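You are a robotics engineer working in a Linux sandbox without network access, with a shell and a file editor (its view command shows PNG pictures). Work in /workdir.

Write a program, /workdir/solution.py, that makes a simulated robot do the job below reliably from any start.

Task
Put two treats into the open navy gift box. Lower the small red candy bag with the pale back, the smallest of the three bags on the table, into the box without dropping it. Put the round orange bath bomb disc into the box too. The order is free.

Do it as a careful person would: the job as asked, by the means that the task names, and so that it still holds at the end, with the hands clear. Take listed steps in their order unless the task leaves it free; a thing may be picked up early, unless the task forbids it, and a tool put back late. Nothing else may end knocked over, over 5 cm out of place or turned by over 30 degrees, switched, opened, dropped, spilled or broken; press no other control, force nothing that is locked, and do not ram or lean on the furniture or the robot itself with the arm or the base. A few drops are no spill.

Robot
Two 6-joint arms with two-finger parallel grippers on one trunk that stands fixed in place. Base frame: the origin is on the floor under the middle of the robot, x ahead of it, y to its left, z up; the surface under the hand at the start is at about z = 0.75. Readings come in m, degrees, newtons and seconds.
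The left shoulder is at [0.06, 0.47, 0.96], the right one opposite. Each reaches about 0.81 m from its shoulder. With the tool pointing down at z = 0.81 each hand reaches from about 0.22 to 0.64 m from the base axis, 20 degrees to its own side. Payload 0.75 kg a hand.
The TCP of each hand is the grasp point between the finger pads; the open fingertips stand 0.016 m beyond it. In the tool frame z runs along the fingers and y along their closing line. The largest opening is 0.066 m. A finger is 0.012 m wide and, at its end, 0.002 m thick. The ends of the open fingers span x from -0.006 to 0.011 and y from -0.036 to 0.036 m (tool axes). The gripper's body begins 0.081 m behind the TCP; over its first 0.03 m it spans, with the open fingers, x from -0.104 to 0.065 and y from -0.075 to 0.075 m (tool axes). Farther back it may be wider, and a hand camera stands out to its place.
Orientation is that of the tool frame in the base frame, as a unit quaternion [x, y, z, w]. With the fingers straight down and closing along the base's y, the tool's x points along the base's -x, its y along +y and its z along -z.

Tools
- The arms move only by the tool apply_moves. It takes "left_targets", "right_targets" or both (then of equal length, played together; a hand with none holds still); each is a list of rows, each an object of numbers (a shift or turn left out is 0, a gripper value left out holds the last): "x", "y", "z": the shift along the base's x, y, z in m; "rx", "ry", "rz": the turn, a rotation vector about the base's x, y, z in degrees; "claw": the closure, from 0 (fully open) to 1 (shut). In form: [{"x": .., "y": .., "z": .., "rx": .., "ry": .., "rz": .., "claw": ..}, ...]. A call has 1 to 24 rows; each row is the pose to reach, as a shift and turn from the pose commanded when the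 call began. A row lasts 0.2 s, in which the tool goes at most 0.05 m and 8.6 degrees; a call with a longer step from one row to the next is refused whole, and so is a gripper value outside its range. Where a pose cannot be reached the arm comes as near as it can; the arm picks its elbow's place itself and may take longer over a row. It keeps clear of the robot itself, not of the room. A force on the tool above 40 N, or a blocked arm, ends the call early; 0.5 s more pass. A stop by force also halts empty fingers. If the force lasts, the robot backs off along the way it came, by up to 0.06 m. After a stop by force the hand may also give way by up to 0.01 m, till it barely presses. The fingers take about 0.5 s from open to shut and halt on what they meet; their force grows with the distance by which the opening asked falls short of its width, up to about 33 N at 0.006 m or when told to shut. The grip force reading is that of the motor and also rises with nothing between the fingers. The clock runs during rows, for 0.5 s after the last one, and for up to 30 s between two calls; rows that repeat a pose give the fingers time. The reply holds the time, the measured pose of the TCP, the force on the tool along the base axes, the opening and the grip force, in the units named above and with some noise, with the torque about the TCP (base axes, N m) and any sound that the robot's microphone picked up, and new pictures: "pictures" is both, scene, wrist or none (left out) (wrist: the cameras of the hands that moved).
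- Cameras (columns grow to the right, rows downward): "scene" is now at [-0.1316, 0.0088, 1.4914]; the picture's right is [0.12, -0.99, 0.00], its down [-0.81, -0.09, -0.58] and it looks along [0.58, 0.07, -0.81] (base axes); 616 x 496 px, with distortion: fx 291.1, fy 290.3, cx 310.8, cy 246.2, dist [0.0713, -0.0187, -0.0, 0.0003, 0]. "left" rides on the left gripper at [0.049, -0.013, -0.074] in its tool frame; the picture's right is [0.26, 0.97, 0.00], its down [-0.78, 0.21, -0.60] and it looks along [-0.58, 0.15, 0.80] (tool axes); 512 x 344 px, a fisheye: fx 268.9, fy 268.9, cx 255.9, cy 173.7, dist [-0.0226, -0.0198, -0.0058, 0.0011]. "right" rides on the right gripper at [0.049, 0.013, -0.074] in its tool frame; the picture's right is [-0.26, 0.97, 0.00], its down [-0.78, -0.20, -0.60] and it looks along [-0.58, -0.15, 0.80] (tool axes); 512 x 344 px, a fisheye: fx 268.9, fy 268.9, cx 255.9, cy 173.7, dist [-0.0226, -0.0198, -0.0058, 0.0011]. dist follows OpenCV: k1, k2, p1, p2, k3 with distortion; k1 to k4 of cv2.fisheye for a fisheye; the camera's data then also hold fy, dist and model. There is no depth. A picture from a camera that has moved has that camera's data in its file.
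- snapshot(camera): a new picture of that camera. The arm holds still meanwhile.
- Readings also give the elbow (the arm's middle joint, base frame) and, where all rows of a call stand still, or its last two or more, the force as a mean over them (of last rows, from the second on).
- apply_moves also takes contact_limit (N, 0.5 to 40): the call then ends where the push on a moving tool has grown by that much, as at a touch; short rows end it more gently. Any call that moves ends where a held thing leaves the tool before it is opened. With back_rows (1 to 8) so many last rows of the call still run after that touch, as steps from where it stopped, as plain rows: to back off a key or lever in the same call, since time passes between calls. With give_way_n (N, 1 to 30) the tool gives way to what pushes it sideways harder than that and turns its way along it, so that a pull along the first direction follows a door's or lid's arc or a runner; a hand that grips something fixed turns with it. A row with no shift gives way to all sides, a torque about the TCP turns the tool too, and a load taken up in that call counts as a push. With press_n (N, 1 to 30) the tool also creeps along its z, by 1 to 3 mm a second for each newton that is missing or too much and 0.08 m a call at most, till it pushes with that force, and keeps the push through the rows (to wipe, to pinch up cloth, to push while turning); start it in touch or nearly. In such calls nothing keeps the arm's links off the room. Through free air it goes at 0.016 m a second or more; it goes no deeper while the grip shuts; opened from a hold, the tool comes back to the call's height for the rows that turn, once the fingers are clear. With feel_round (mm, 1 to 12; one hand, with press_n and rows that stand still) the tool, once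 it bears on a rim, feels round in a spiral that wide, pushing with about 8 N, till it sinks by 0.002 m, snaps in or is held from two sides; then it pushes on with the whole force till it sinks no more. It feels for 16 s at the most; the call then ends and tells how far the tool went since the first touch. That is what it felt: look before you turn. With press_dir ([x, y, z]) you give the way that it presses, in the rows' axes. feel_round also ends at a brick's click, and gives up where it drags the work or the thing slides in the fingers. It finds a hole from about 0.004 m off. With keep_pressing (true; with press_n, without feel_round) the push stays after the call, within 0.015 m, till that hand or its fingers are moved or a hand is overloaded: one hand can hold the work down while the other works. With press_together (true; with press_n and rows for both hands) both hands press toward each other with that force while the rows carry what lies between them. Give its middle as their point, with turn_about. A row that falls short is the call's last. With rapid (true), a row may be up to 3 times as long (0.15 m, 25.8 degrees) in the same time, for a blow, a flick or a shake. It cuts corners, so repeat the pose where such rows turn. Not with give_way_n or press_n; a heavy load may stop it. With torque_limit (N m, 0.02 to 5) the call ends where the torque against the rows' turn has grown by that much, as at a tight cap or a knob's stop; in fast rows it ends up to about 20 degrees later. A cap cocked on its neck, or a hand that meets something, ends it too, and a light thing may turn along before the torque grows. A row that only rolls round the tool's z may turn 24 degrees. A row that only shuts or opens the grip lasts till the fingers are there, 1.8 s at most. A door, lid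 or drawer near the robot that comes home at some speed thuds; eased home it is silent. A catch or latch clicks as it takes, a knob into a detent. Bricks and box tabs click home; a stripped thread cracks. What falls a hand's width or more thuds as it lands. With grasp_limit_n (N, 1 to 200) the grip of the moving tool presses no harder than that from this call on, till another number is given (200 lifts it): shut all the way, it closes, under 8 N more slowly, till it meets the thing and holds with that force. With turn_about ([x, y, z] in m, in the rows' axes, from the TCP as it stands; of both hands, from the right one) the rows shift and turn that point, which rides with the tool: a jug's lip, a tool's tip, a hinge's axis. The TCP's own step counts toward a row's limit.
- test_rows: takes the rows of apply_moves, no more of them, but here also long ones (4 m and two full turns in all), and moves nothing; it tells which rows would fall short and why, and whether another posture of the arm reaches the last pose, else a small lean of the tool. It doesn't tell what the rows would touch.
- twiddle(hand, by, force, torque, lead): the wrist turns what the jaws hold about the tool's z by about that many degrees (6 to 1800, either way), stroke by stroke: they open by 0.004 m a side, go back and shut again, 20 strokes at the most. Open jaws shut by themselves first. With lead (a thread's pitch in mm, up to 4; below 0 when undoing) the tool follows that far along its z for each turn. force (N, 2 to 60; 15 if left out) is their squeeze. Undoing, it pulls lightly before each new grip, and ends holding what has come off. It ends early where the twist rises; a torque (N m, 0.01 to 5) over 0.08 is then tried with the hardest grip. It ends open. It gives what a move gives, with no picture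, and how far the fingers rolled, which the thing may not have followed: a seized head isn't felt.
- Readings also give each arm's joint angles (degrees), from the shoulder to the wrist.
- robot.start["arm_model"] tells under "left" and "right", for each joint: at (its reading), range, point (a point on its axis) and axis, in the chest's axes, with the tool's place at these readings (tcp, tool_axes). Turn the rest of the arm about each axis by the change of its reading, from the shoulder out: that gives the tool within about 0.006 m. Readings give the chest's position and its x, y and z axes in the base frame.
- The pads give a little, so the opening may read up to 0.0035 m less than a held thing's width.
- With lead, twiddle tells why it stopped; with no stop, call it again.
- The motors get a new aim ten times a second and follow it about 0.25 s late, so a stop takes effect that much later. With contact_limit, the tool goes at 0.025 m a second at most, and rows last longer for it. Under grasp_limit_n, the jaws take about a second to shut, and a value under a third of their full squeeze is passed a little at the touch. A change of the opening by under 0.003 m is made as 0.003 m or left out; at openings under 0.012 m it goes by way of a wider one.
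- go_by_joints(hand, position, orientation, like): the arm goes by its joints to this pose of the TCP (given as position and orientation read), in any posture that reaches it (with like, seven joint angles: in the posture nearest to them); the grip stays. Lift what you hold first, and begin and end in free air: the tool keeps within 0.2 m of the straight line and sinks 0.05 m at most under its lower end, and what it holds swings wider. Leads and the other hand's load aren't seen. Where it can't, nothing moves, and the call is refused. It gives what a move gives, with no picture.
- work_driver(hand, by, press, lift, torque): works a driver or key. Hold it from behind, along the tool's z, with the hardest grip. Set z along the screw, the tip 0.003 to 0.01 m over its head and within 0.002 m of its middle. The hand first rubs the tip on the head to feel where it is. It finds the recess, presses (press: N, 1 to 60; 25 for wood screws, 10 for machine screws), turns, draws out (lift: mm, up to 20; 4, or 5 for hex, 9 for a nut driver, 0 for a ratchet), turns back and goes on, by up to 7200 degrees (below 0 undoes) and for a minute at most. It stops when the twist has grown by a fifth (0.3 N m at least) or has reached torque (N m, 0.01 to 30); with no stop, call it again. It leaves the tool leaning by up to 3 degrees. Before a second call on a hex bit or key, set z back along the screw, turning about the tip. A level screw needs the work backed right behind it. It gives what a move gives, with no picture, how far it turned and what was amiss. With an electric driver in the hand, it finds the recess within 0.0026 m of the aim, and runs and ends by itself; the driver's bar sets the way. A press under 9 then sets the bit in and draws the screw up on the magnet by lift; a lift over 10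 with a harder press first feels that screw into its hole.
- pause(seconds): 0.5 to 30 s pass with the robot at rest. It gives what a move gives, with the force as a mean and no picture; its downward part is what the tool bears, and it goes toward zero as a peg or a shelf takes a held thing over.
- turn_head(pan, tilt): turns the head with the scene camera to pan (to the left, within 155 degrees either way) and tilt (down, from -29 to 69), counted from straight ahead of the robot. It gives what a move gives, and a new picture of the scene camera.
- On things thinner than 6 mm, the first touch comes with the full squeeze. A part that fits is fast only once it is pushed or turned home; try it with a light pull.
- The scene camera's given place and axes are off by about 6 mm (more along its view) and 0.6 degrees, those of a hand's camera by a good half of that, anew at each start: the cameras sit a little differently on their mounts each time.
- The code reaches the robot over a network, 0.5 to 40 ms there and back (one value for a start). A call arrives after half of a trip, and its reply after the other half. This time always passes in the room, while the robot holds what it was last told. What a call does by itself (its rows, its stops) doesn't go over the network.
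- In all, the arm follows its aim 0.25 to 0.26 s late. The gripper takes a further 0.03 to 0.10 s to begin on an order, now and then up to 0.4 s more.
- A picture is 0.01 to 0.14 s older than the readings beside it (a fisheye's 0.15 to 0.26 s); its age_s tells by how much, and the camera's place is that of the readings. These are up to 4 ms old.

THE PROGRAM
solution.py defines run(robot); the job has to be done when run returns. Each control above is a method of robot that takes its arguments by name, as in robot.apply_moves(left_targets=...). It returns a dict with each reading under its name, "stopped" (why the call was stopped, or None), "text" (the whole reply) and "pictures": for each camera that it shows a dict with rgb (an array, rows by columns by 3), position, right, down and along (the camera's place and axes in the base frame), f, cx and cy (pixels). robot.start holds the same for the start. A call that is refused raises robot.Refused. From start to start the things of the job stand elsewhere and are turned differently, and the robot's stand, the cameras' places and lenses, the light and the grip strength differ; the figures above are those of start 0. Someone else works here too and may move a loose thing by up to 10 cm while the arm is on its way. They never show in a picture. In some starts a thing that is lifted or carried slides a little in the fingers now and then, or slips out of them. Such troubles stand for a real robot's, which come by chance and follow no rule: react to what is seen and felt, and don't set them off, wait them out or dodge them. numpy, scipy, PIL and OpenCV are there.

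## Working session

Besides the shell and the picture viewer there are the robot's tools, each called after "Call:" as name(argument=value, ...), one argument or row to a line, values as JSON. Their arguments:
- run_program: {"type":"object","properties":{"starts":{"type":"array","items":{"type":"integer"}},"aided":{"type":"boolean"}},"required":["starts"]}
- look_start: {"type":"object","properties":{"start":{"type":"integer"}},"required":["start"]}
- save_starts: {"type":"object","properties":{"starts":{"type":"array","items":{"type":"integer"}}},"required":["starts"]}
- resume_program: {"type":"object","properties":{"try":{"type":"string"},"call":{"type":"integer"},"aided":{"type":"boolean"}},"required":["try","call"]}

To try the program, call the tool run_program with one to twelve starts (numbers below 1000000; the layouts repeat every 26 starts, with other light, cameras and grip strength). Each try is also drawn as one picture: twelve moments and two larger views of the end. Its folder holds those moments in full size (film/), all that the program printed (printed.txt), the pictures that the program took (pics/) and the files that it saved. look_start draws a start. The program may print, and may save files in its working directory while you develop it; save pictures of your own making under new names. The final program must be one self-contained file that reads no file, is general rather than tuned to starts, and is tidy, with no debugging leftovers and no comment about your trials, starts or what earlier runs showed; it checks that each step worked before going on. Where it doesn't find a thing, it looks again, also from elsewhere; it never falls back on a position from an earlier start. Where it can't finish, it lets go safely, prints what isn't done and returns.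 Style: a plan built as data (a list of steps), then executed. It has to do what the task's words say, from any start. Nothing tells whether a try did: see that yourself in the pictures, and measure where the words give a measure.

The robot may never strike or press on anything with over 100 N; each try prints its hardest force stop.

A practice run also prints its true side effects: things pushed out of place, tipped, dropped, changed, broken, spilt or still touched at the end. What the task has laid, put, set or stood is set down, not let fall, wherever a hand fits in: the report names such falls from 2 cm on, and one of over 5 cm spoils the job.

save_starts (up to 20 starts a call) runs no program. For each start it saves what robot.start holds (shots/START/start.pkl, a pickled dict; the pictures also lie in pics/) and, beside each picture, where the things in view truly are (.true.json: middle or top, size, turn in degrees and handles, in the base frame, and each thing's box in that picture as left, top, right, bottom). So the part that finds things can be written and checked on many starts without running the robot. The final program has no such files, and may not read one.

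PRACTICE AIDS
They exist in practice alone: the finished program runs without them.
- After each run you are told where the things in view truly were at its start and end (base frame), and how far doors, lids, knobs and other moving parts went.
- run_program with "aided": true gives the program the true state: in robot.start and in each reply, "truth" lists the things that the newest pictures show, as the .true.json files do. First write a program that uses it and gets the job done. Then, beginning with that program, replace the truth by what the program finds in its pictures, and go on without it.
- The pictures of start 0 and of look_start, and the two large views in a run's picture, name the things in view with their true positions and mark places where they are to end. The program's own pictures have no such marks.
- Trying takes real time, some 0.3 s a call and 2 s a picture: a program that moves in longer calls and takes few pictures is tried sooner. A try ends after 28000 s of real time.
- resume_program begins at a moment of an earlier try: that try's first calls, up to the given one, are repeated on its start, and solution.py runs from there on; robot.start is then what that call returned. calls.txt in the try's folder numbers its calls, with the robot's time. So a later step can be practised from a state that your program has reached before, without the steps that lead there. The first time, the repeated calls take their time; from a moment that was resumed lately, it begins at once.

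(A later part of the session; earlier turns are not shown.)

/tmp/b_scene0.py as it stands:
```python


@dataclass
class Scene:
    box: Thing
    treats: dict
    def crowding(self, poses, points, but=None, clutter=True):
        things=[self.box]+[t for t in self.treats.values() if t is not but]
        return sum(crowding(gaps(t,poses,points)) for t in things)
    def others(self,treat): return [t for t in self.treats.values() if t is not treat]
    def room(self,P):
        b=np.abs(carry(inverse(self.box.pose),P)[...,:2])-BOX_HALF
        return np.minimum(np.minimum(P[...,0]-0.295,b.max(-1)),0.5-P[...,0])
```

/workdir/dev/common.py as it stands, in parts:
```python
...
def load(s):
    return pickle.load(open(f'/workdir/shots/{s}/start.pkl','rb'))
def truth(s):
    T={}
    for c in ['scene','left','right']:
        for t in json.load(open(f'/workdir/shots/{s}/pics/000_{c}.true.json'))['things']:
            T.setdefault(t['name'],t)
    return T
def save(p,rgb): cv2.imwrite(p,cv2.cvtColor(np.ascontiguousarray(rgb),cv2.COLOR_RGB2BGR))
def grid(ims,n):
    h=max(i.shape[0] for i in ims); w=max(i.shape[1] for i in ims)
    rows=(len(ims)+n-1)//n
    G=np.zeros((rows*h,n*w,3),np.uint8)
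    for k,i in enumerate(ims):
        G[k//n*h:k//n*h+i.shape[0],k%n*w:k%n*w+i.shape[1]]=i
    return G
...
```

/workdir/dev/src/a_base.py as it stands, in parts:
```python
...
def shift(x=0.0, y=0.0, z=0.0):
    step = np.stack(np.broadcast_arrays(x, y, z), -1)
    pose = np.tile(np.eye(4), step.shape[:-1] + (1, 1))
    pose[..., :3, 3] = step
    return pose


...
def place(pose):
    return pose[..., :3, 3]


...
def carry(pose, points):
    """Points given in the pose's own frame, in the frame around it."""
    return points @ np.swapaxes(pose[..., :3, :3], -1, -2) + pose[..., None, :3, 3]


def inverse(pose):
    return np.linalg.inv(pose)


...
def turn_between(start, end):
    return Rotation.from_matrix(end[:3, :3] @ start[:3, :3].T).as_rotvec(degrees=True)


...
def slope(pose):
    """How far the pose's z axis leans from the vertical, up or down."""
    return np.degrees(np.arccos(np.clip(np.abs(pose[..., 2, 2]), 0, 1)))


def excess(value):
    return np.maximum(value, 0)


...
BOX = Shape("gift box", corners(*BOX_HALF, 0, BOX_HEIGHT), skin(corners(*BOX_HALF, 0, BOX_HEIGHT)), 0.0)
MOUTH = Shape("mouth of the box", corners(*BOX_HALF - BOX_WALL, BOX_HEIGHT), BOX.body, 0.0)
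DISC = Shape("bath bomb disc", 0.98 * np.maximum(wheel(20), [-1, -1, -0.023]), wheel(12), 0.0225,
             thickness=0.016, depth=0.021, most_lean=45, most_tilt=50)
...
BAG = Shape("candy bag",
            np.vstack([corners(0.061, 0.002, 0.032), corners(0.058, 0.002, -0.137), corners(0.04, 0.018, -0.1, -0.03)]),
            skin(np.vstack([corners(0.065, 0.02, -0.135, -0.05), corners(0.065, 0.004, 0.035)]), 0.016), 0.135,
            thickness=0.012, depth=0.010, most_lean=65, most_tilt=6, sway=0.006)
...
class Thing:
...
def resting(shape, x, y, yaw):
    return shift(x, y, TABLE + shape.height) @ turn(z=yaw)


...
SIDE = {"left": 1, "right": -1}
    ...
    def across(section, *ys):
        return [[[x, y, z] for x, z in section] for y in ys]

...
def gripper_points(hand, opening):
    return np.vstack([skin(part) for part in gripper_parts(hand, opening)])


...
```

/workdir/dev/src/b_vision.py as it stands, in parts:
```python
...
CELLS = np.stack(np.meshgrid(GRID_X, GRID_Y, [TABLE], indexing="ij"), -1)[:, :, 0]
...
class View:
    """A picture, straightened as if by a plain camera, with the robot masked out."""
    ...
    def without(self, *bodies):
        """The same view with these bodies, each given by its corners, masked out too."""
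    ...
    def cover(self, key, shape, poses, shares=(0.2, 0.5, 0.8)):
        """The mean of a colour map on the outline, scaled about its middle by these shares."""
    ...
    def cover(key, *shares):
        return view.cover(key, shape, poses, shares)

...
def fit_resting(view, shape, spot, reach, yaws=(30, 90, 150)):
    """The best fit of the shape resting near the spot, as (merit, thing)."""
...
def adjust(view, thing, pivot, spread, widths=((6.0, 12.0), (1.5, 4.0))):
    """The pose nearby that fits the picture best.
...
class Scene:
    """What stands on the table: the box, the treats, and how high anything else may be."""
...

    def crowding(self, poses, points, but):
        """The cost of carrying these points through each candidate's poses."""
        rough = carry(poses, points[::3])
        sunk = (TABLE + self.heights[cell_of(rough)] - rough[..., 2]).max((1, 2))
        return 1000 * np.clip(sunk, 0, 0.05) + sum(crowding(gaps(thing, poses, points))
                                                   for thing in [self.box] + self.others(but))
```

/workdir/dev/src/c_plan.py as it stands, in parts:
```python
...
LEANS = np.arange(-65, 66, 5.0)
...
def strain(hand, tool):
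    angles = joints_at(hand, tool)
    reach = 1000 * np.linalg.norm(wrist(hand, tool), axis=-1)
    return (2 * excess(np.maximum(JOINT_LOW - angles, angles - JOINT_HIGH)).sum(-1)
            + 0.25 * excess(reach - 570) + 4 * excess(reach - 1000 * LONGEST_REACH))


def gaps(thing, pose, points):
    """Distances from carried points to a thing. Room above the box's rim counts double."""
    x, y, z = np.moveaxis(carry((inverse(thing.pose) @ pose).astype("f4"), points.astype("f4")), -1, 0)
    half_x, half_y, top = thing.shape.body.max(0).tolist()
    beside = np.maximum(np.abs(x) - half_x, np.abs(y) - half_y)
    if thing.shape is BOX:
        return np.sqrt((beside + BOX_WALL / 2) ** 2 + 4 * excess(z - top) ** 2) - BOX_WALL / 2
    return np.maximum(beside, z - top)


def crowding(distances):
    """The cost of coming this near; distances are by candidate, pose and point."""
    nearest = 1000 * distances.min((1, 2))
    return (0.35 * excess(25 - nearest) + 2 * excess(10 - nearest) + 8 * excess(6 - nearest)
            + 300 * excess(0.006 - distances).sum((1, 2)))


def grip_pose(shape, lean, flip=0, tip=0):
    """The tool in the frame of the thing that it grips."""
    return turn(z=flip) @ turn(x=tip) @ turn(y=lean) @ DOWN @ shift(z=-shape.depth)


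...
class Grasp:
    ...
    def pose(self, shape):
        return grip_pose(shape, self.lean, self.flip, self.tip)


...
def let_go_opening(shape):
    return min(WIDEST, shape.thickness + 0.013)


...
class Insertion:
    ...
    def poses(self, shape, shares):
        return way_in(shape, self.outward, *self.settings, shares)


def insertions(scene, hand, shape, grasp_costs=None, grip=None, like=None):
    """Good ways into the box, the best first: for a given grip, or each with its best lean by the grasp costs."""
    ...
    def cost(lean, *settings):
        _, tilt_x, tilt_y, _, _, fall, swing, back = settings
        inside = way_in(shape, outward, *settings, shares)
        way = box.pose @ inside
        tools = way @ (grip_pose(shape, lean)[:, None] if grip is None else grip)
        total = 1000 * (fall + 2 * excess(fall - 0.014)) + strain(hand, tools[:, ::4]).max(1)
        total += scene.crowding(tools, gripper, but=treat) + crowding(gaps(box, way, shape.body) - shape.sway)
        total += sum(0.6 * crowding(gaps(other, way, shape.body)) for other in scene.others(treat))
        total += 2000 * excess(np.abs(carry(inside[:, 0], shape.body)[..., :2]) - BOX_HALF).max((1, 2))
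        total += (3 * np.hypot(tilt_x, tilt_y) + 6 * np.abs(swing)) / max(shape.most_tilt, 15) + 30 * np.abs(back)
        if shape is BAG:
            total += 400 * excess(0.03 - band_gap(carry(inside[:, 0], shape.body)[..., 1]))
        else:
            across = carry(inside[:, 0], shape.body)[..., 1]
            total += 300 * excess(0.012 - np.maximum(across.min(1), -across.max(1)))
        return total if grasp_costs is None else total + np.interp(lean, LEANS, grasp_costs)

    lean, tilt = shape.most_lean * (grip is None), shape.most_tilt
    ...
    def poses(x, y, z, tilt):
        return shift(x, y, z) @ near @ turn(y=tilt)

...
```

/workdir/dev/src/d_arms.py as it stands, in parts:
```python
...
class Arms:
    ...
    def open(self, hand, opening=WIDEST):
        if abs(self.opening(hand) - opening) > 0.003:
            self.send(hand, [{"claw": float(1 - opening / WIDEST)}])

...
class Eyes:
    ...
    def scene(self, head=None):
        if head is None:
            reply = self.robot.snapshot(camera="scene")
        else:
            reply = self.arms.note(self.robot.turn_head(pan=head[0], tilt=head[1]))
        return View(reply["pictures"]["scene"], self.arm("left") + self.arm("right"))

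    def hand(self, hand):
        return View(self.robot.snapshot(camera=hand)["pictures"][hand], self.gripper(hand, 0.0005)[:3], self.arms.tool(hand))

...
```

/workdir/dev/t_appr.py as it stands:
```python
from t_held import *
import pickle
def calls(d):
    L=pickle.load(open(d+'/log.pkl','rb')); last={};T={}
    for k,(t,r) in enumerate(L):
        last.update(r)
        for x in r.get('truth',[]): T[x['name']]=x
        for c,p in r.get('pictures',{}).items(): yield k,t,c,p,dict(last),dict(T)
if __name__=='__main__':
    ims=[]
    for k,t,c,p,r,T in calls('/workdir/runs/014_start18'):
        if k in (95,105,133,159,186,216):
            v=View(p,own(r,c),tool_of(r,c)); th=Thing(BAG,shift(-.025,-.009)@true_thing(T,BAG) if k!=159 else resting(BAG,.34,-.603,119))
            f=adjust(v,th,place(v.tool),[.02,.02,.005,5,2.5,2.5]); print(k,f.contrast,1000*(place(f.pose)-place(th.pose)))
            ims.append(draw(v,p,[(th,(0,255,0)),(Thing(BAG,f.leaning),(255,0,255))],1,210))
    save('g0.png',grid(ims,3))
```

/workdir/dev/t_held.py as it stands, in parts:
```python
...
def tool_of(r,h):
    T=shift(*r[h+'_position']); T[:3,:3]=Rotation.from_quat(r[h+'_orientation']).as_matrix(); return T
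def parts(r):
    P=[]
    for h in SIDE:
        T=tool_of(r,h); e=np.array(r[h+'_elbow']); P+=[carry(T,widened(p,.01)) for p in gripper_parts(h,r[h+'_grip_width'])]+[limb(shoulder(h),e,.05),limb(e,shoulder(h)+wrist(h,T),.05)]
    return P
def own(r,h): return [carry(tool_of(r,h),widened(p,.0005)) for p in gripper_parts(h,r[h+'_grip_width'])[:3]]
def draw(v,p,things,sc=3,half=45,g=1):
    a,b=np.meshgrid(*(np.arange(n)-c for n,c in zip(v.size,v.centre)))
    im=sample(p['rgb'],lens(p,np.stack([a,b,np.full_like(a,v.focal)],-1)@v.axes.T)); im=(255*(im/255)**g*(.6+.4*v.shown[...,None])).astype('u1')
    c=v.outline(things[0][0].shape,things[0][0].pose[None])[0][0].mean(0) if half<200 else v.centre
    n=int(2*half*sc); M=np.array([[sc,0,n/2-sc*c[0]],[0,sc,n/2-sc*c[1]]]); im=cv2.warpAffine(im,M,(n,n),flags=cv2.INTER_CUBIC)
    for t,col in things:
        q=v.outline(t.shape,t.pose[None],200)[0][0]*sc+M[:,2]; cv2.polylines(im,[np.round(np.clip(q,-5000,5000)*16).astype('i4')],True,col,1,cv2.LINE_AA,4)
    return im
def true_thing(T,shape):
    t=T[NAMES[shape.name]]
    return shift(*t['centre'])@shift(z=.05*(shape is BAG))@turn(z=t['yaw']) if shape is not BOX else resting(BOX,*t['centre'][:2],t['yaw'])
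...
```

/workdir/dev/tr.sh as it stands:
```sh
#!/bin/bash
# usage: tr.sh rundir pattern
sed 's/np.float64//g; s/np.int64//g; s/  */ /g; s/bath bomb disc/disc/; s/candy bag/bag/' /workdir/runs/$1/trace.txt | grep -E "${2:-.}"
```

```bash
cd /workdir/dev && cat > t_x.py <<'EOF'
from t_appr import *
ims=[]
for k,t,c,p,r,T in calls('/workdir/runs/015_start37'):
    if k in (42,45):
        v=View(p,own(r,c),tool_of(r,c)); th=Thing(BOX,true_thing(T,BOX))
        for sp in (2.5,6):
            f=adjust(v,th,place(v.tool),[.013,.013,.003,2,sp,sp]); print(k,sp,round(f.contrast,2),1000*(place(f.pose)-place(th.pose)),turn_between(f.pose,f.leaning))
        ims.append(draw(v,p,[(Thing(MOUTH,th.pose),(0,255,0)),(Thing(BOX,f.leaning),(255,0,255)),(Thing(MOUTH,f.leaning),(255,0,255))],1.15,270,.6))
for k,t,c,p,r,T in calls('/workdir/runs/015_start34'):
    if k in (45,47):
        v=View(p,own(r,c),tool_of(r,c)); th=Thing(BAG,true_thing(T,BAG))
        for e in (0,-.035):
            f=adjust(v,Thing(BAG,shift(0,e)@th.pose),place(v.tool),[.01,.01,.005,5,2.5,2.5]); print(k,round(f.contrast,2),1000*(place(f.pose)-place(th.pose)),turn_between(f.pose,f.leaning))
        ims.append(draw(v,p,[(th,(0,255,0)),(Thing(BAG,f.leaning),(255,0,255))],1.15,270))
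save('g0.png',grid([i[80:-80] for i in ims],2))
EOF
python3 t_x.py
```

```text
42 2.5 1.04 [-19.861  10.269  -0.267] [-2.36  0.4  -0.  ]
42 6 1.01 [-18.132  11.204  -0.581] [-2.657  0.875 -0.   ]
45 2.5 0.29 [ -7.761 -10.799  -0.232] [-1.689 -0.34   0.   ]
45 6 0.31 [ -8.937 -10.693  -0.495] [-4.458 -1.4   -0.   ]
45 0.54 [-3.733 -2.86  -3.825] [-1.331 -2.311 -0.   ]
45 0.47 [  1.761 -42.076  -1.631] [ 0.078 -3.532  0.   ]
47 0.39 [-1.209 -0.864 -3.455] [-0.332 -0.782 -0.   ]
47 0.34 [  4.986 -40.238  -2.121] [-0.718 -1.001 -0.   ]
```

View /workdir/dev/g0.png

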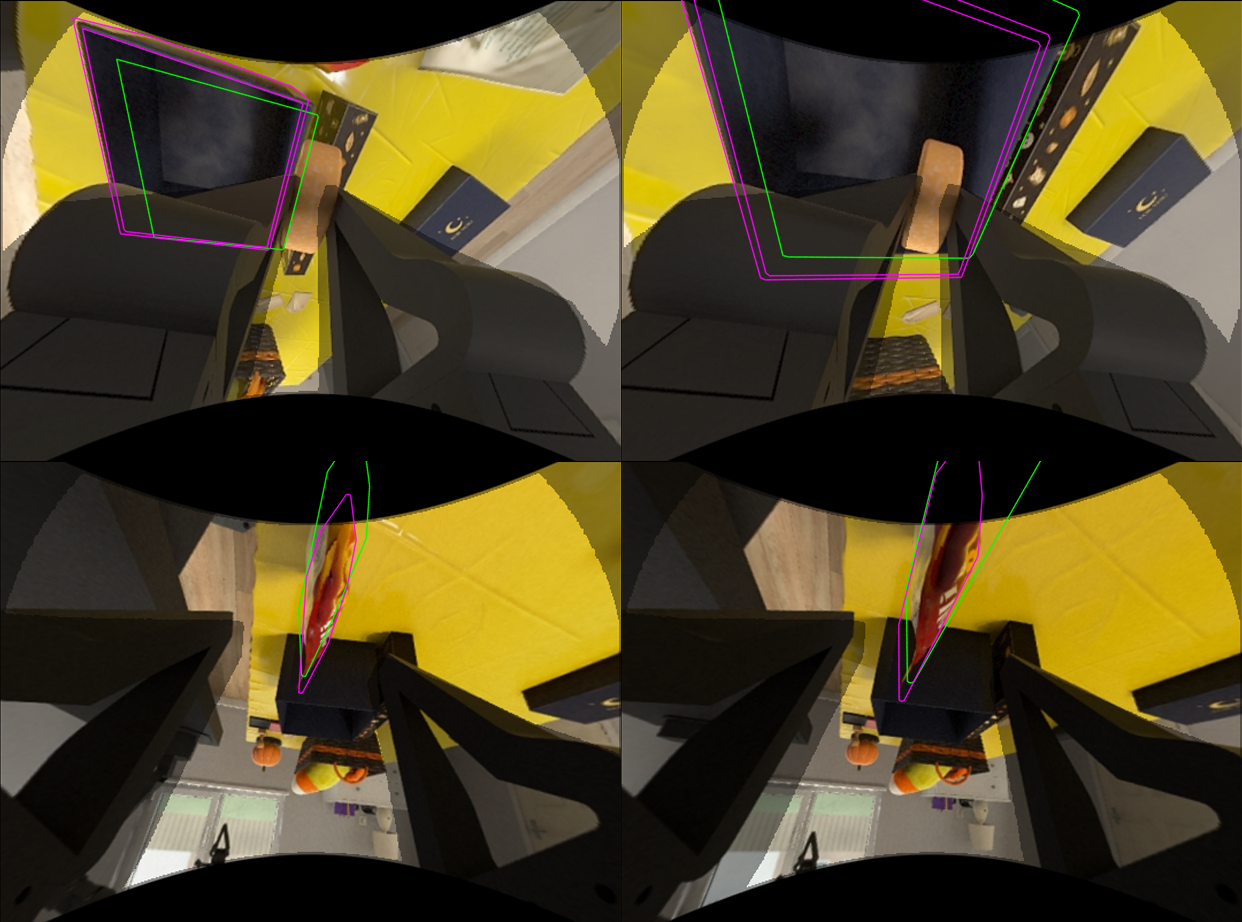

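```bash
cd /workdir; for s in 26 27 28 29 30 31 32 33 34 35 36 37; do echo -n "$s box:"; dev/tr.sh 015_start$s survey | tail -2 | head -1 | sed 's/.*survey gift at [-0-9 ]* err//; s/tilt.*//' | tr '\n' ' '; dev/tr.sh 015_start$s | grep -B1 'line_up' | tail -2 | head -1 | cut -d' ' -f4-; done
cd dev; cat > t_x.py <<'EOF'
from t_appr import *
for s in range(26,38):
    d=f'/workdir/runs/015_start{s}'; o=[]
    for k,t,c,p,r,T in calls(d):
        if c=='scene' and t=='survey':
            v=View(p,parts(r)); b=fit_resting(v,BOX,T['navy gift box']['centre'],.03,[102])[1]
            o.append('%.2f/%.2f'%(v.cover('solid',MOUTH,b.pose[None],(.15,.35,.55,.75))[0],v.cover('solid',MOUTH,b.pose[None],(.1,.25,.4,.55,.7,.85))[0]))
    print(s,*o)
L=pickle.load(open('/workdir/runs/015_start37/log.pkl','rb'))
for k in range(46,53): print(k,L[k][1]['left_contact_force'],L[k][1]['left_ft_torque'])
L=pickle.load(open('/workdir/runs/015_start28/log.pkl','rb'))
for k,(t,r) in enumerate(L):
    if t=='lower_into_box' and k<50: print(k,r['right_contact_force'],r['right_ft_torque'])
EOF
python3 t_x.py
```

```text
26 box: -7 -12 0 yaw -1  candy c 0.42 d 0 -4 1 at 439 31 987 err -21 -13 3 yaw -3 tilt 6/5 warm 0.04
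27 box: 13 6 0 yaw 1  adjust candy c 0.49 d -1 -1 2 at 369 -14 989 err 8 3 10 yaw 1 tilt 3/3 warm 0.93
28 box: 11 16 0 yaw 2  candy c 0.58 d 2 1 0 at 481 56 989 err 14 12 4 yaw 3 tilt 1/1 warm 0.86
29 box: -2 5 0 yaw 3  candy c 0.58 d -2 0 1 at 469 37 989 err 2 3 4 yaw -2 tilt 3/5 warm 0.94
30 box: -3 -6 0 yaw 1  candy c 0.36 d 0 -2 1 at 435 72 986 err -8 -8 2 yaw -1 tilt 1/2 warm 0.04
31 box: -6 -6 0 yaw 0  candy c 0.42 d -2 -1 1 at 458 74 985 err -13 -6 1 yaw -2 tilt 1/3 warm 0.04
32 box: -11 -6 0 yaw 0  adjust candy c 0.53 d -1 0 2 at 423 180 985 err -9 -9 2 yaw 2 tilt 2/2 warm 0.96
33 box: -22 -4 0 yaw -1  candy c 0.36 d -3 1 1 at 431 -74 988 err -25 1 -4 yaw -3 tilt 9/7 warm 0.01
34 box: 4 -1 0 yaw 0  adjust candy c 0.12 d -11 -8 -1 at 389 -26 983 err -14 -32 8 yaw 2 tilt 3/19 warm 0.06
35 box: -9 -3 0 yaw -1  candy c 0.48 d 1 1 2 at 480 -73 981 err -17 0 7 yaw -2 tilt 6/6 warm 0.04
36 box: -7 -3 0 yaw 0  candy c 0.40 d 0 -1 0 at 621 42 980 err -13 -5 3 yaw 1 tilt 11/11 warm 0.04
37 box: -15 1 0 yaw 1  candy c 0.59 d -6 -2 6 at 414 99 987 err -20 -1 13 yaw -2 tilt 1/5 warm 0.96
26 0.00/0.00 0.00/0.01 0.15/0.15 0.16/0.16 0.15/0.15 0.15/0.15
27 0.00/0.00 0.15/0.15 0.64/0.60
28 0.00/0.00 0.00/0.00 0.00/0.00 0.42/0.43
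29 0.00/0.00 0.00/0.00 0.00/0.00 0.00/0.00 0.62/0.61
30 0.00/0.00 0.00/0.00 0.08/0.07 0.55/0.50
31 0.00/0.00 0.00/0.00 0.00/0.00 0.07/0.05 0.62/0.59
32 0.00/0.00 0.14/0.12 0.73/0.70
33 0.00/0.00 0.13/0.11 0.12/0.11 0.09/0.09 0.12/0.10 0.13/0.11 0.55/0.51
34 0.00/0.00 0.10/0.09 0.47/0.46
35 0.00/0.00 0.00/0.01 0.50/0.50
36 0.00/0.00 0.00/0.00 0.00/0.00 0.58/0.56
37 0.00/0.00 0.00/0.00 0.07/0.06 0.79/0.73
46 [-15.7, 15.9, -2.0] [0.33, 0.2, 0.0]
47 [4.4, -4.7, 6.3] [0.24, 0.33, 0.08]
48 [3.5, -4.2, 5.6] [0.2, 0.31, 0.08]
49 [3.1, -2.4, 5.2] [0.24, 0.31, 0.04]
50 [2.6, -3.0, 12.0] [-0.15, 0.81, -0.23]
51 [2.7, -2.6, 24.1] [-0.62, 1.59, -0.54]
52 [-2.1, 0.6, 23.3] [-0.49, 1.76, -0.48]
31 [-17.8, -25.2, -3.4] [-0.03, -0.01, -0.03]
32 [4.3, 6.4, 5.8] [-0.21, 0.27, 0.06]
33 [-10.3, -14.0, 1.0] [-0.07, -0.09, -0.03]
34 [-19.2, -25.5, -1.3] [0.12, -0.14, -0.07]
35 [4.1, 5.4, 5.0] [-0.32, 0.12, 0.06]
36 [-18.5, -26.0, 2.4] [0.29, -0.12, -0.05]
37 [-19.8, -26.3, 4.4] [0.27, -0.21, -0.02]
38 [-2.6, -1.1, 13.3] [-0.12, 0.39, 0.2]
```

```bash
cd /workdir/dev; cat > t_x.py <<'EOF'
from t_appr import *
ims=[]
for s in (34,26,27,30,33,36):
  g=None
  L=pickle.load(open(f'/workdir/runs/015_start{s}/log.pkl','rb')); last={}
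  seen=0
  for k,(t,r) in enumerate(L):
    last.update(r)
    if t=='grip':
        for h in SIDE:
            if last[h+'_grip_width']<.03: hand=h; gt=tool_of(last,h); kk=k
  for k,t,c,p,r,T in calls(f'/workdir/runs/015_start{s}'):
    if k>kk and c=='scene' and t=='line_up':
        tool=tool_of(r,hand)
        lean=min(np.arange(-65,66,5.),key=lambda l:slope(gt@inverse(grip_pose(BAG,l))))
        P=tool@inverse(grip_pose(BAG,lean))
        v=View(p,parts(r)); b=fit_resting(v.without(carry(P,1.15*BAG.outline)),BOX,T['navy gift box']['centre'],.03,[102])[1]
        walls=carry(b.pose,BOX.outline); front=np.argsort(walls[:4,0])[:2]; v=v.without(walls[np.r_[front,front+4]])
        o=[]
        for sp in ([0.013,0.013,0.006,4,3,10],[0.022,0.013,0.007,4,3,12]):
            f=adjust(v,Thing(BAG,P),place(tool),sp,((3.,6.),(.8,2.)))
            cen=carry(f.leaning,np.array([[0,0,-.05]]))[0]; e=1000*(cen-place(b.pose)-T['candy bag']['centre']+[*T['navy gift box']['centre'][:2],.75])
            o.append(f'c {f.contrast:.2f} e {e.round()} tilt {slope(f.leaning):.0f}/{T["candy bag"]["tilt"]}')
        print(s,k,*o); ims.append(draw(v,p,[(Thing(BAG,P),(0,255,0)),(Thing(BAG,f.leaning),(255,0,255))],2,75))
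save('g0.png',grid(ims,4))
EOF
python3 t_x.py
```

```text
34 55 c 0.15 e [  4. -36.   8.] tilt 3/18 c 0.33 e [-2. -2.  0.] tilt 18/18
34 57 c 0.13 e [-13. -34.   4.] tilt 5/19 c 0.26 e [-14.  -9.  -3.] tilt 18/19
26 58 c 0.43 e [-2.  1. -7.] tilt 4/4 c 0.43 e [-2.  1. -7.] tilt 4/4
26 60 c 0.41 e [-2. -1. -7.] tilt 6/5 c 0.41 e [-2. -1. -7.] tilt 6/5
27 56 c 0.60 e [ 0. -2.  5.] tilt 1/3 c 0.61 e [-1. -2.  6.] tilt 1/3
27 58 c 0.50 e [-0. -4.  5.] tilt 5/4 c 0.50 e [-2. -3.  6.] tilt 6/4
27 60 c 0.47 e [ 1. -5.  4.] tilt 2/3 c 0.48 e [-0. -5.  6.] tilt 3/3
30 77 c 0.38 e [ 7.  0. -9.] tilt 3/2 c 0.38 e [ 6. -0. -9.] tilt 3/2
30 79 c 0.34 e [ 10.   1. -10.] tilt 1/2 c 0.35 e [ 9.  1. -9.] tilt 1/2
33 98 c 0.38 e [ 7.  5. -9.] tilt 5/4 c 0.38 e [  7.   5. -10.] tilt 5/4
33 100 c 0.34 e [  7.   6. -10.] tilt 9/7 c 0.34 e [  7.   6. -10.] tilt 9/7
36 81 c 0.40 e [ 3. -1. -2.] tilt 9/9 c 0.40 e [ 3. -1. -2.] tilt 9/9
36 83 c 0.41 e [ 5. -3. -3.] tilt 10/11 c 0.41 e [ 5. -3. -3.] tilt 10/11
```

View /workdir/dev/g0.png

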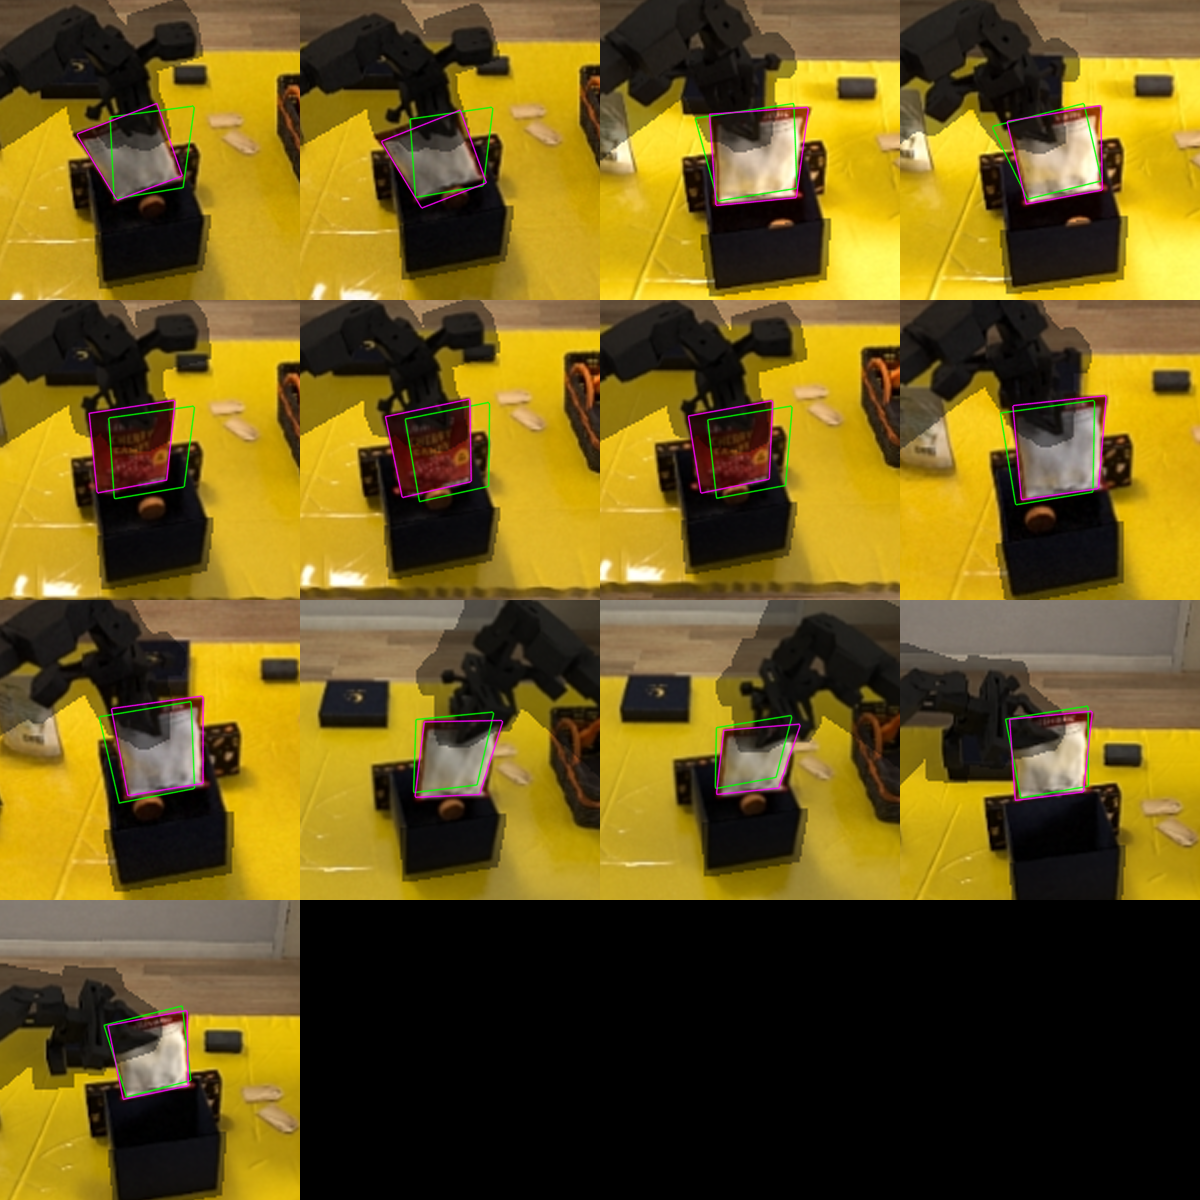

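```bash
cd /workdir/dev && cat t_plan.py && python3 - <<'EOF'
p='src/c_plan.py'; s=open(p).read()
s=s.replace('''def gaps(thing, pose, points):
    """Distances from carried points to a thing. Room above the box's rim counts double."""''','''def gaps(thing, pose, points, upward=2):
    """Distances from carried points to a thing. Room above the box's rim counts so many times over."""''')
s=s.replace("+ 4 * excess(z - top) ** 2)","+ (upward * excess(z - top)) ** 2)")
s=s.replace("""        total = 1000 * (fall + 2 * excess(fall - 0.014)) + strain(hand, tools[:, ::4]).max(1)
        total += scene.crowding(tools, gripper, but=treat) + crowding(gaps(box, way, shape.body) - shape.sway)
""","""        total = 300 * fall + 1200 * excess(fall - 0.008) + strain(hand, tools[:, ::4]).max(1)
        total += scene.crowding(tools, gripper, but=treat, upward=4) + crowding(gaps(box, way, shape.body) - shape.sway)
""")
s=s.replace("""            across = carry(inside[:, 0], shape.body)[..., 1]
            total += 300 * excess(0.012 - np.maximum(across.min(1), -across.max(1)))
""","""            across = carry(inside[:, 0], shape.body)[..., 1]
            total += 300 * excess(0.012 - np.maximum(across.min(1), -across.max(1)))
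            total += 12 * excess(np.abs(inside[:, 0, 2, 1]) - 0.15)
""")
s=s.replace("return (0.35 * excess(25 - nearest)","return (0.45 * excess(25 - nearest)")
open(p,'w').write(s)
p='src/b_vision.py'; s=open(p).read()
s=s.replace("def crowding(self, poses, points, but):","def crowding(self, poses, points, but, upward=2):")
s=s.replace("crowding(gaps(thing, poses, points))","crowding(gaps(thing, poses, points, upward))")
open(p,'w').write(s)
EOF
```

```text
import sys,time
from common import truth
exec(''.join(open('src/'+f).read() for f in('a_base.py','b_scene0.py','c_plan.py')))
np.set_printoptions(precision=3,suppress=True,linewidth=200)
def scene_of(s):
    T=truth(s); mk=lambda sh,n:Thing(sh,resting(sh,*T[n]['centre'][:2],T[n]['yaw']))
    return Scene(mk(BOX,'navy gift box'),{DISC.name:mk(DISC,'bath bomb disc'),BAG.name:mk(BAG,'candy bag')})
def report(sc,r,shape):
    ins=r.way
    way=sc.box.pose@ins.poses(shape,np.linspace(0,1,25)); tools=way@grip_pose(shape,ins.lean)
    g=gaps(sc.box,tools,gripper_points(ins.hand,let_go_opening(shape))).min(); g2=gaps(sc.box,way,shape.body).min()
    return f"{r.hand[0]}{'' if r.direct else '>'+ins.hand[0]} {r.cost:.0f}/{ins.cost:.0f} lean {ins.lean:.0f} tip {r.grasp.tip} set {ins.settings[:3].round()} {(ins.settings[3:6]*1000).round()} {ins.settings[6]:.0f} {ins.settings[7]*1000:.0f} gap {g*1000:.0f} {g2*1000:.0f} d {np.linalg.norm(wrist(ins.hand,tools),axis=-1).max():.3f}".replace('.  ',' ').replace('. ',' ').replace('  ',' ')
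if __name__=='__main__':
  for s in map(int,sys.argv[1:]):
    sc=scene_of(s); t=time.time()
    r=best_route(sc,sc.treats[DISC.name],True); t1=time.time()-t; b=r.way; a=report(sc,r,DISC)
    sc.treats[DISC.name]=Thing(DISC,sc.box.pose@shift(*b.settings[3:5],.027)@turn(z=b.settings[0]))
    r=best_route(sc,sc.treats[BAG.name],True); print(s,f'{t1:.0f}s',a,'| BAG',report(sc,r,BAG),flush=True)
```

```bash
cd /workdir/dev && cat > t_plan.py <<'EOF'
import sys,time
from common import truth
exec(''.join(open('src/'+f).read() for f in('a_base.py','b_vision.py','c_plan.py')))
np.set_printoptions(precision=3,suppress=True,linewidth=200)
def scene_of(s):
    T=truth(s); mk=lambda sh,n:Thing(sh,resting(sh,*T[n]['centre'][:2],T[n]['yaw']))
    sc=Scene.__new__(Scene); sc.box=mk(BOX,'navy gift box'); sc.treats={DISC.name:mk(DISC,'bath bomb disc')}
    sc.heights=np.zeros(CELLS.shape[:2]); sc.clearing=np.full(CELLS.shape[:2],.1); return sc
def I(v): return ' '.join(str(int(round(x))) for x in np.ravel(v))
def report(sc,ins,shape):
    way=sc.box.pose@ins.poses(shape,np.linspace(0,1,25)); tools=way@grip_pose(shape,ins.lean)
    g=gaps(sc.box,tools,gripper_points(ins.hand,let_go_opening(shape)),100).min(); g2=gaps(sc.box,way,shape.body).min()
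    return f"{ins.hand[0]} {ins.cost:.0f} lean {ins.lean:.0f} [{I(ins.settings[:3])}] [{I(ins.settings[3:6]*1000)}] {ins.settings[6]:.0f} {ins.settings[7]*1000:.0f} gap {g*1000:.0f} {g2*1000:.0f}"
if __name__=='__main__':
  for s in map(int,sys.argv[1:]):
    sc=scene_of(s)
    print(s,I(1000*place(sc.box.pose)[:2]),'|',' | '.join(report(sc,insertions(sc,h,DISC,0.12*np.abs(LEANS))[0],DISC) for h in SIDE),flush=True)
EOF
(python3 t_plan.py 0 1 2 3 4 5 6 > /tmp/a &  python3 t_plan.py 7 8 9 10 13 17 18 22 > /tmp/b; wait; cat /tmp/a /tmp/b)
```

```text
0 494 51 | l 6 lean 0 [0 -8 6] [19 -30 0] 1 26 gap 15 24 | r 40 lean 0 [109 -29 -3] [-22 -23 20] 0 22 gap 10 25
1 389 -16 | l 5 lean 0 [0 4 2] [29 23 1] 3 1 gap 16 28 | r 4 lean 0 [180 -5 -1] [-30 -25 0] 1 0 gap 16 27
2 438 34 | l 5 lean 0 [0 -5 2] [28 -26 0] 1 4 gap 16 27 | r 12 lean 0 [182 -13 -16] [-7 -36 2] 1 20 gap 10 26
3 464 26 | l 5 lean 0 [0 4 1] [31 24 0] 7 1 gap 16 26 | r 15 lean 0 [176 -12 -20] [-2 -35 7] 1 21 gap 10 27
4 464 84 | l 4 lean 0 [0 -4 0] [30 -24 0] -0 0 gap 16 28 | r 42 lean 10 [90 -5 -8] [-21 19 20] 6 1 gap 10 31
5 494 85 | l 5 lean 0 [0 -4 0] [32 -24 0] 5 1 gap 16 25 | r 61 lean 0 [90 -24 -11] [-17 9 31] 5 1 gap 10 40
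6 464 193 | l 4 lean 0 [180 -4 0] [-28 -24 0] -0 -0 gap 16 29 | r 217 lean -15 [167 -30 -48] [-25 29 60] 5 -3 gap -1 28
7 494 -61 | l 31 lean 0 [0 -3 17] [27 19 17] 7 -2 gap 10 31 | r 6 lean 0 [180 -9 -8] [-18 -32 0] 5 7 gap 15 30
8 423 -16 | l 6 lean 0 [0 -7 5] [24 -28 0] 6 6 gap 16 30 | r 5 lean 0 [180 -5 -2] [-29 -26 0] 6 2 gap 16 28
9 522 -66 | l 51 lean 0 [-2 -5 27] [11 17 30] 4 5 gap 10 43 | r 10 lean 0 [180 -12 -11] [-15 -37 0] 6 4 gap 14 25
10 606 34 | l 50 lean 20 [-1 -6 7] [13 17 28] 0 20 gap 9 34 | r 97 lean 10 [96 -33 -13] [-15 -10 55] 0 11 gap 10 39
13 430 34 | l 4 lean 0 [0 -5 2] [30 -25 0] 0 5 gap 16 25 | r 11 lean 0 [180 0 -9] [-22 22 8] 3 15 gap 11 29
17 514 132 | l 4 lean 0 [0 -4 0] [32 -24 0] 2 0 gap 16 26 | r 114 lean 5 [102 -28 -27] [0 11 59] -0 15 gap 7 31
18 588 34 | l 35 lean 0 [0 -4 20] [24 18 19] 7 1 gap 8 33 | r 84 lean 5 [92 -32 -10] [-18 -6 46] 4 1 gap 11 43
22 464 63 | l 5 lean 0 [0 -1 0] [32 -11 7] 3 0 gap 25 25 | r 27 lean 0 [90 -11 -3] [-27 25 12] 8 -4 gap 10 25
```

```bash
cd /workdir/dev; cat > t_slip.py <<'EOF'
from t_appr import *
for d in sys.argv[1:]:
  L=pickle.load(open(d+'/log.pkl','rb')); last={}; ref=None; out=[]
  for k,(t,r) in enumerate(L):
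    last.update(r); T={x['name']:x for x in r.get('truth',[])}
    held=[h for h in SIDE if last[h+'_grip_width']<.02]
    if not held:
        if out: print(d[-7:],nm[:5],' '.join(out[:1]+out[1::3]))
        ref=None; out=[]; continue
    h=held[0]; tool=tool_of(last,h)
    for n in('bath bomb disc','candy bag'):
        if n in T and np.linalg.norm(np.array(T[n]['centre'])-place(tool))<(.04 if 'disc' in n else .085) and t in('grip','lift','line_up','lower_into_box'):
            q=carry(inverse(tool),np.array([T[n]['centre']]))[0]*1000; nm=n
            if ref is None: ref=q
            out.append('(%d,%d,%d)'%tuple(np.round(q-ref if len(out) else q)))
EOF
python3 t_slip.py ../runs/015_* | cut -c1-150; python3 -c "
from common import *
print([(s,[int(1000*x) for x in truth(s)['navy gift box']['centre'][:2]]) for s in range(26)])"
```

```text
start26 bath  (0,-1,14) (-1,0,1) (-1,-1,2) (2,0,0) (1,-1,0) (2,0,0) (1,0,0)
start26 candy (4,-4,49) (-1,1,1) (-12,0,3) (-12,0,3) (-12,0,3) (-12,0,3)
start27 bath  (-8,1,11) (-1,0,0) (2,-1,1) (3,-2,1) (3,-1,1) (3,-2,1) (3,-1,0)
start27 candy (44,-6,42) (-1,2,1) (0,6,4) (0,5,4) (1,5,4) (0,5,4) (2,2,1)
start28 bath  (-1,-2,16) (0,0,0) (-5,6,4) (-5,6,5) (-6,7,4) (-5,6,4) (-6,7,3)
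start28 candy (-25,1,44) (0,1,-1) (-8,0,-1) (-7,0,-1) (-7,0,-2) (-6,0,-2)
start29 bath  (-6,0,19) (0,0,1) (1,0,2) (1,0,3) (1,0,2) (0,0,2) (0,1,2)
start29 candy (37,-8,44) (0,0,0) (-2,3,1) (-1,2,1) (-1,1,1) (-1,1,0)
start30 bath  (-5,1,17) (0,-1,0)
start30 bath  (-1,-1,14) (1,0,-1) (0,1,-3) (1,1,-1) (1,1,-2) (1,2,-1) (0,1,-2)
start30 candy (-2,-5,46) (0,1,0) (-1,3,1) (0,3,1) (-1,2,1) (-1,2,1)
start31 bath  (1,0,19) (0,0,0)
start31 bath  (10,2,15) (0,1,0) (1,-6,-4) (-2,0,2) (-1,0,2) (-2,0,2) (-2,-1,3)
start31 candy (-6,-7,44) (-1,1,0) (3,8,-3) (2,8,-3) (2,6,-2) (1,4,-2)
start32 bath  (-5,3,6) (0,0,1) (1,-2,0) (0,-3,0) (0,-4,0) (0,-5,0) (-1,-5,0)
start32 candy (-11,4,48) (-1,-1,0) (3,-1,1) (2,-1,1) (3,-2,1) (3,0,0)
start33 bath  (5,-2,12) (0,0,1) (-10,2,-1) (-13,0,4) (-12,1,4) (-12,0,3) (-12,1,3) (-13,0,3)
start33 candy (-14,-3,52) (-1,1,0)
start33 candy (-21,8,47) (1,-2,1) (2,-7,2) (3,-7,1) (3,-7,2) (3,-6,2)
start34 bath  (-5,1,15) (0,0,1) (1,-2,3) (1,0,2) (1,0,1) (1,0,2) (1,0,2)
start34 candy (59,4,30) (-4,0,13) (-7,4,15) (-6,3,14) (-6,1,16) (-1,0,0)
start35 bath  (-2,1,21) (-1,0,-1) (-2,-2,2) (0,-1,0) (0,-1,0) (0,-1,0) (0,-1,0)
start35 candy (-38,-27,26) (1,2,0) (-5,18,-5) (-4,14,-5) (-3,12,-4) (-2,11,-4)
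start36 bath  (6,-6,16) (-1,0,1)
start36 bath  (-3,-1,15) (1,0,-1) (-1,5,4) (-1,2,2) (0,1,2) (0,2,2) (1,3,2)
start36 candy (-35,0,33) (0,0,0) (-11,-2,-2) (-10,-1,-2) (-10,0,-2) (-9,0,-1)
start37 bath  (4,3,8) (0,-1,1)
start37 bath  (-1,3,21) (0,0,0) (-5,-1,-3) (-6,-1,-4) (-6,-1,-3) (-7,-1,-3)
start37 candy (7,-7,55) (-2,2,1) (0,5,3) (2,5,3) (2,5,2) (3,2,2)
[(0, [494, 51]), (1, [389, -16]), (2, [438, 34]), (3, [464, 26]), (4, [464, 84]), (5, [494, 85]), (6, [464, 193]), (7, [494, -61]), (8, [423, -16]), (9, [522, -66]), (10, [606, 34]), (11, [464, 100]), (12, [391, -16]), (13, [430, 34]), (14, [405, -16]), (15, [455, 34]), (16, [575, 34]), (17, [514, 132]), (18, [588, 34]), (19, [544, -4]), (20, [544, 28]), (21, [401, -66]), (22, [464, 63]), (23, [494, -72]), (24, [462, 34]), (25, [514, 121])]
```

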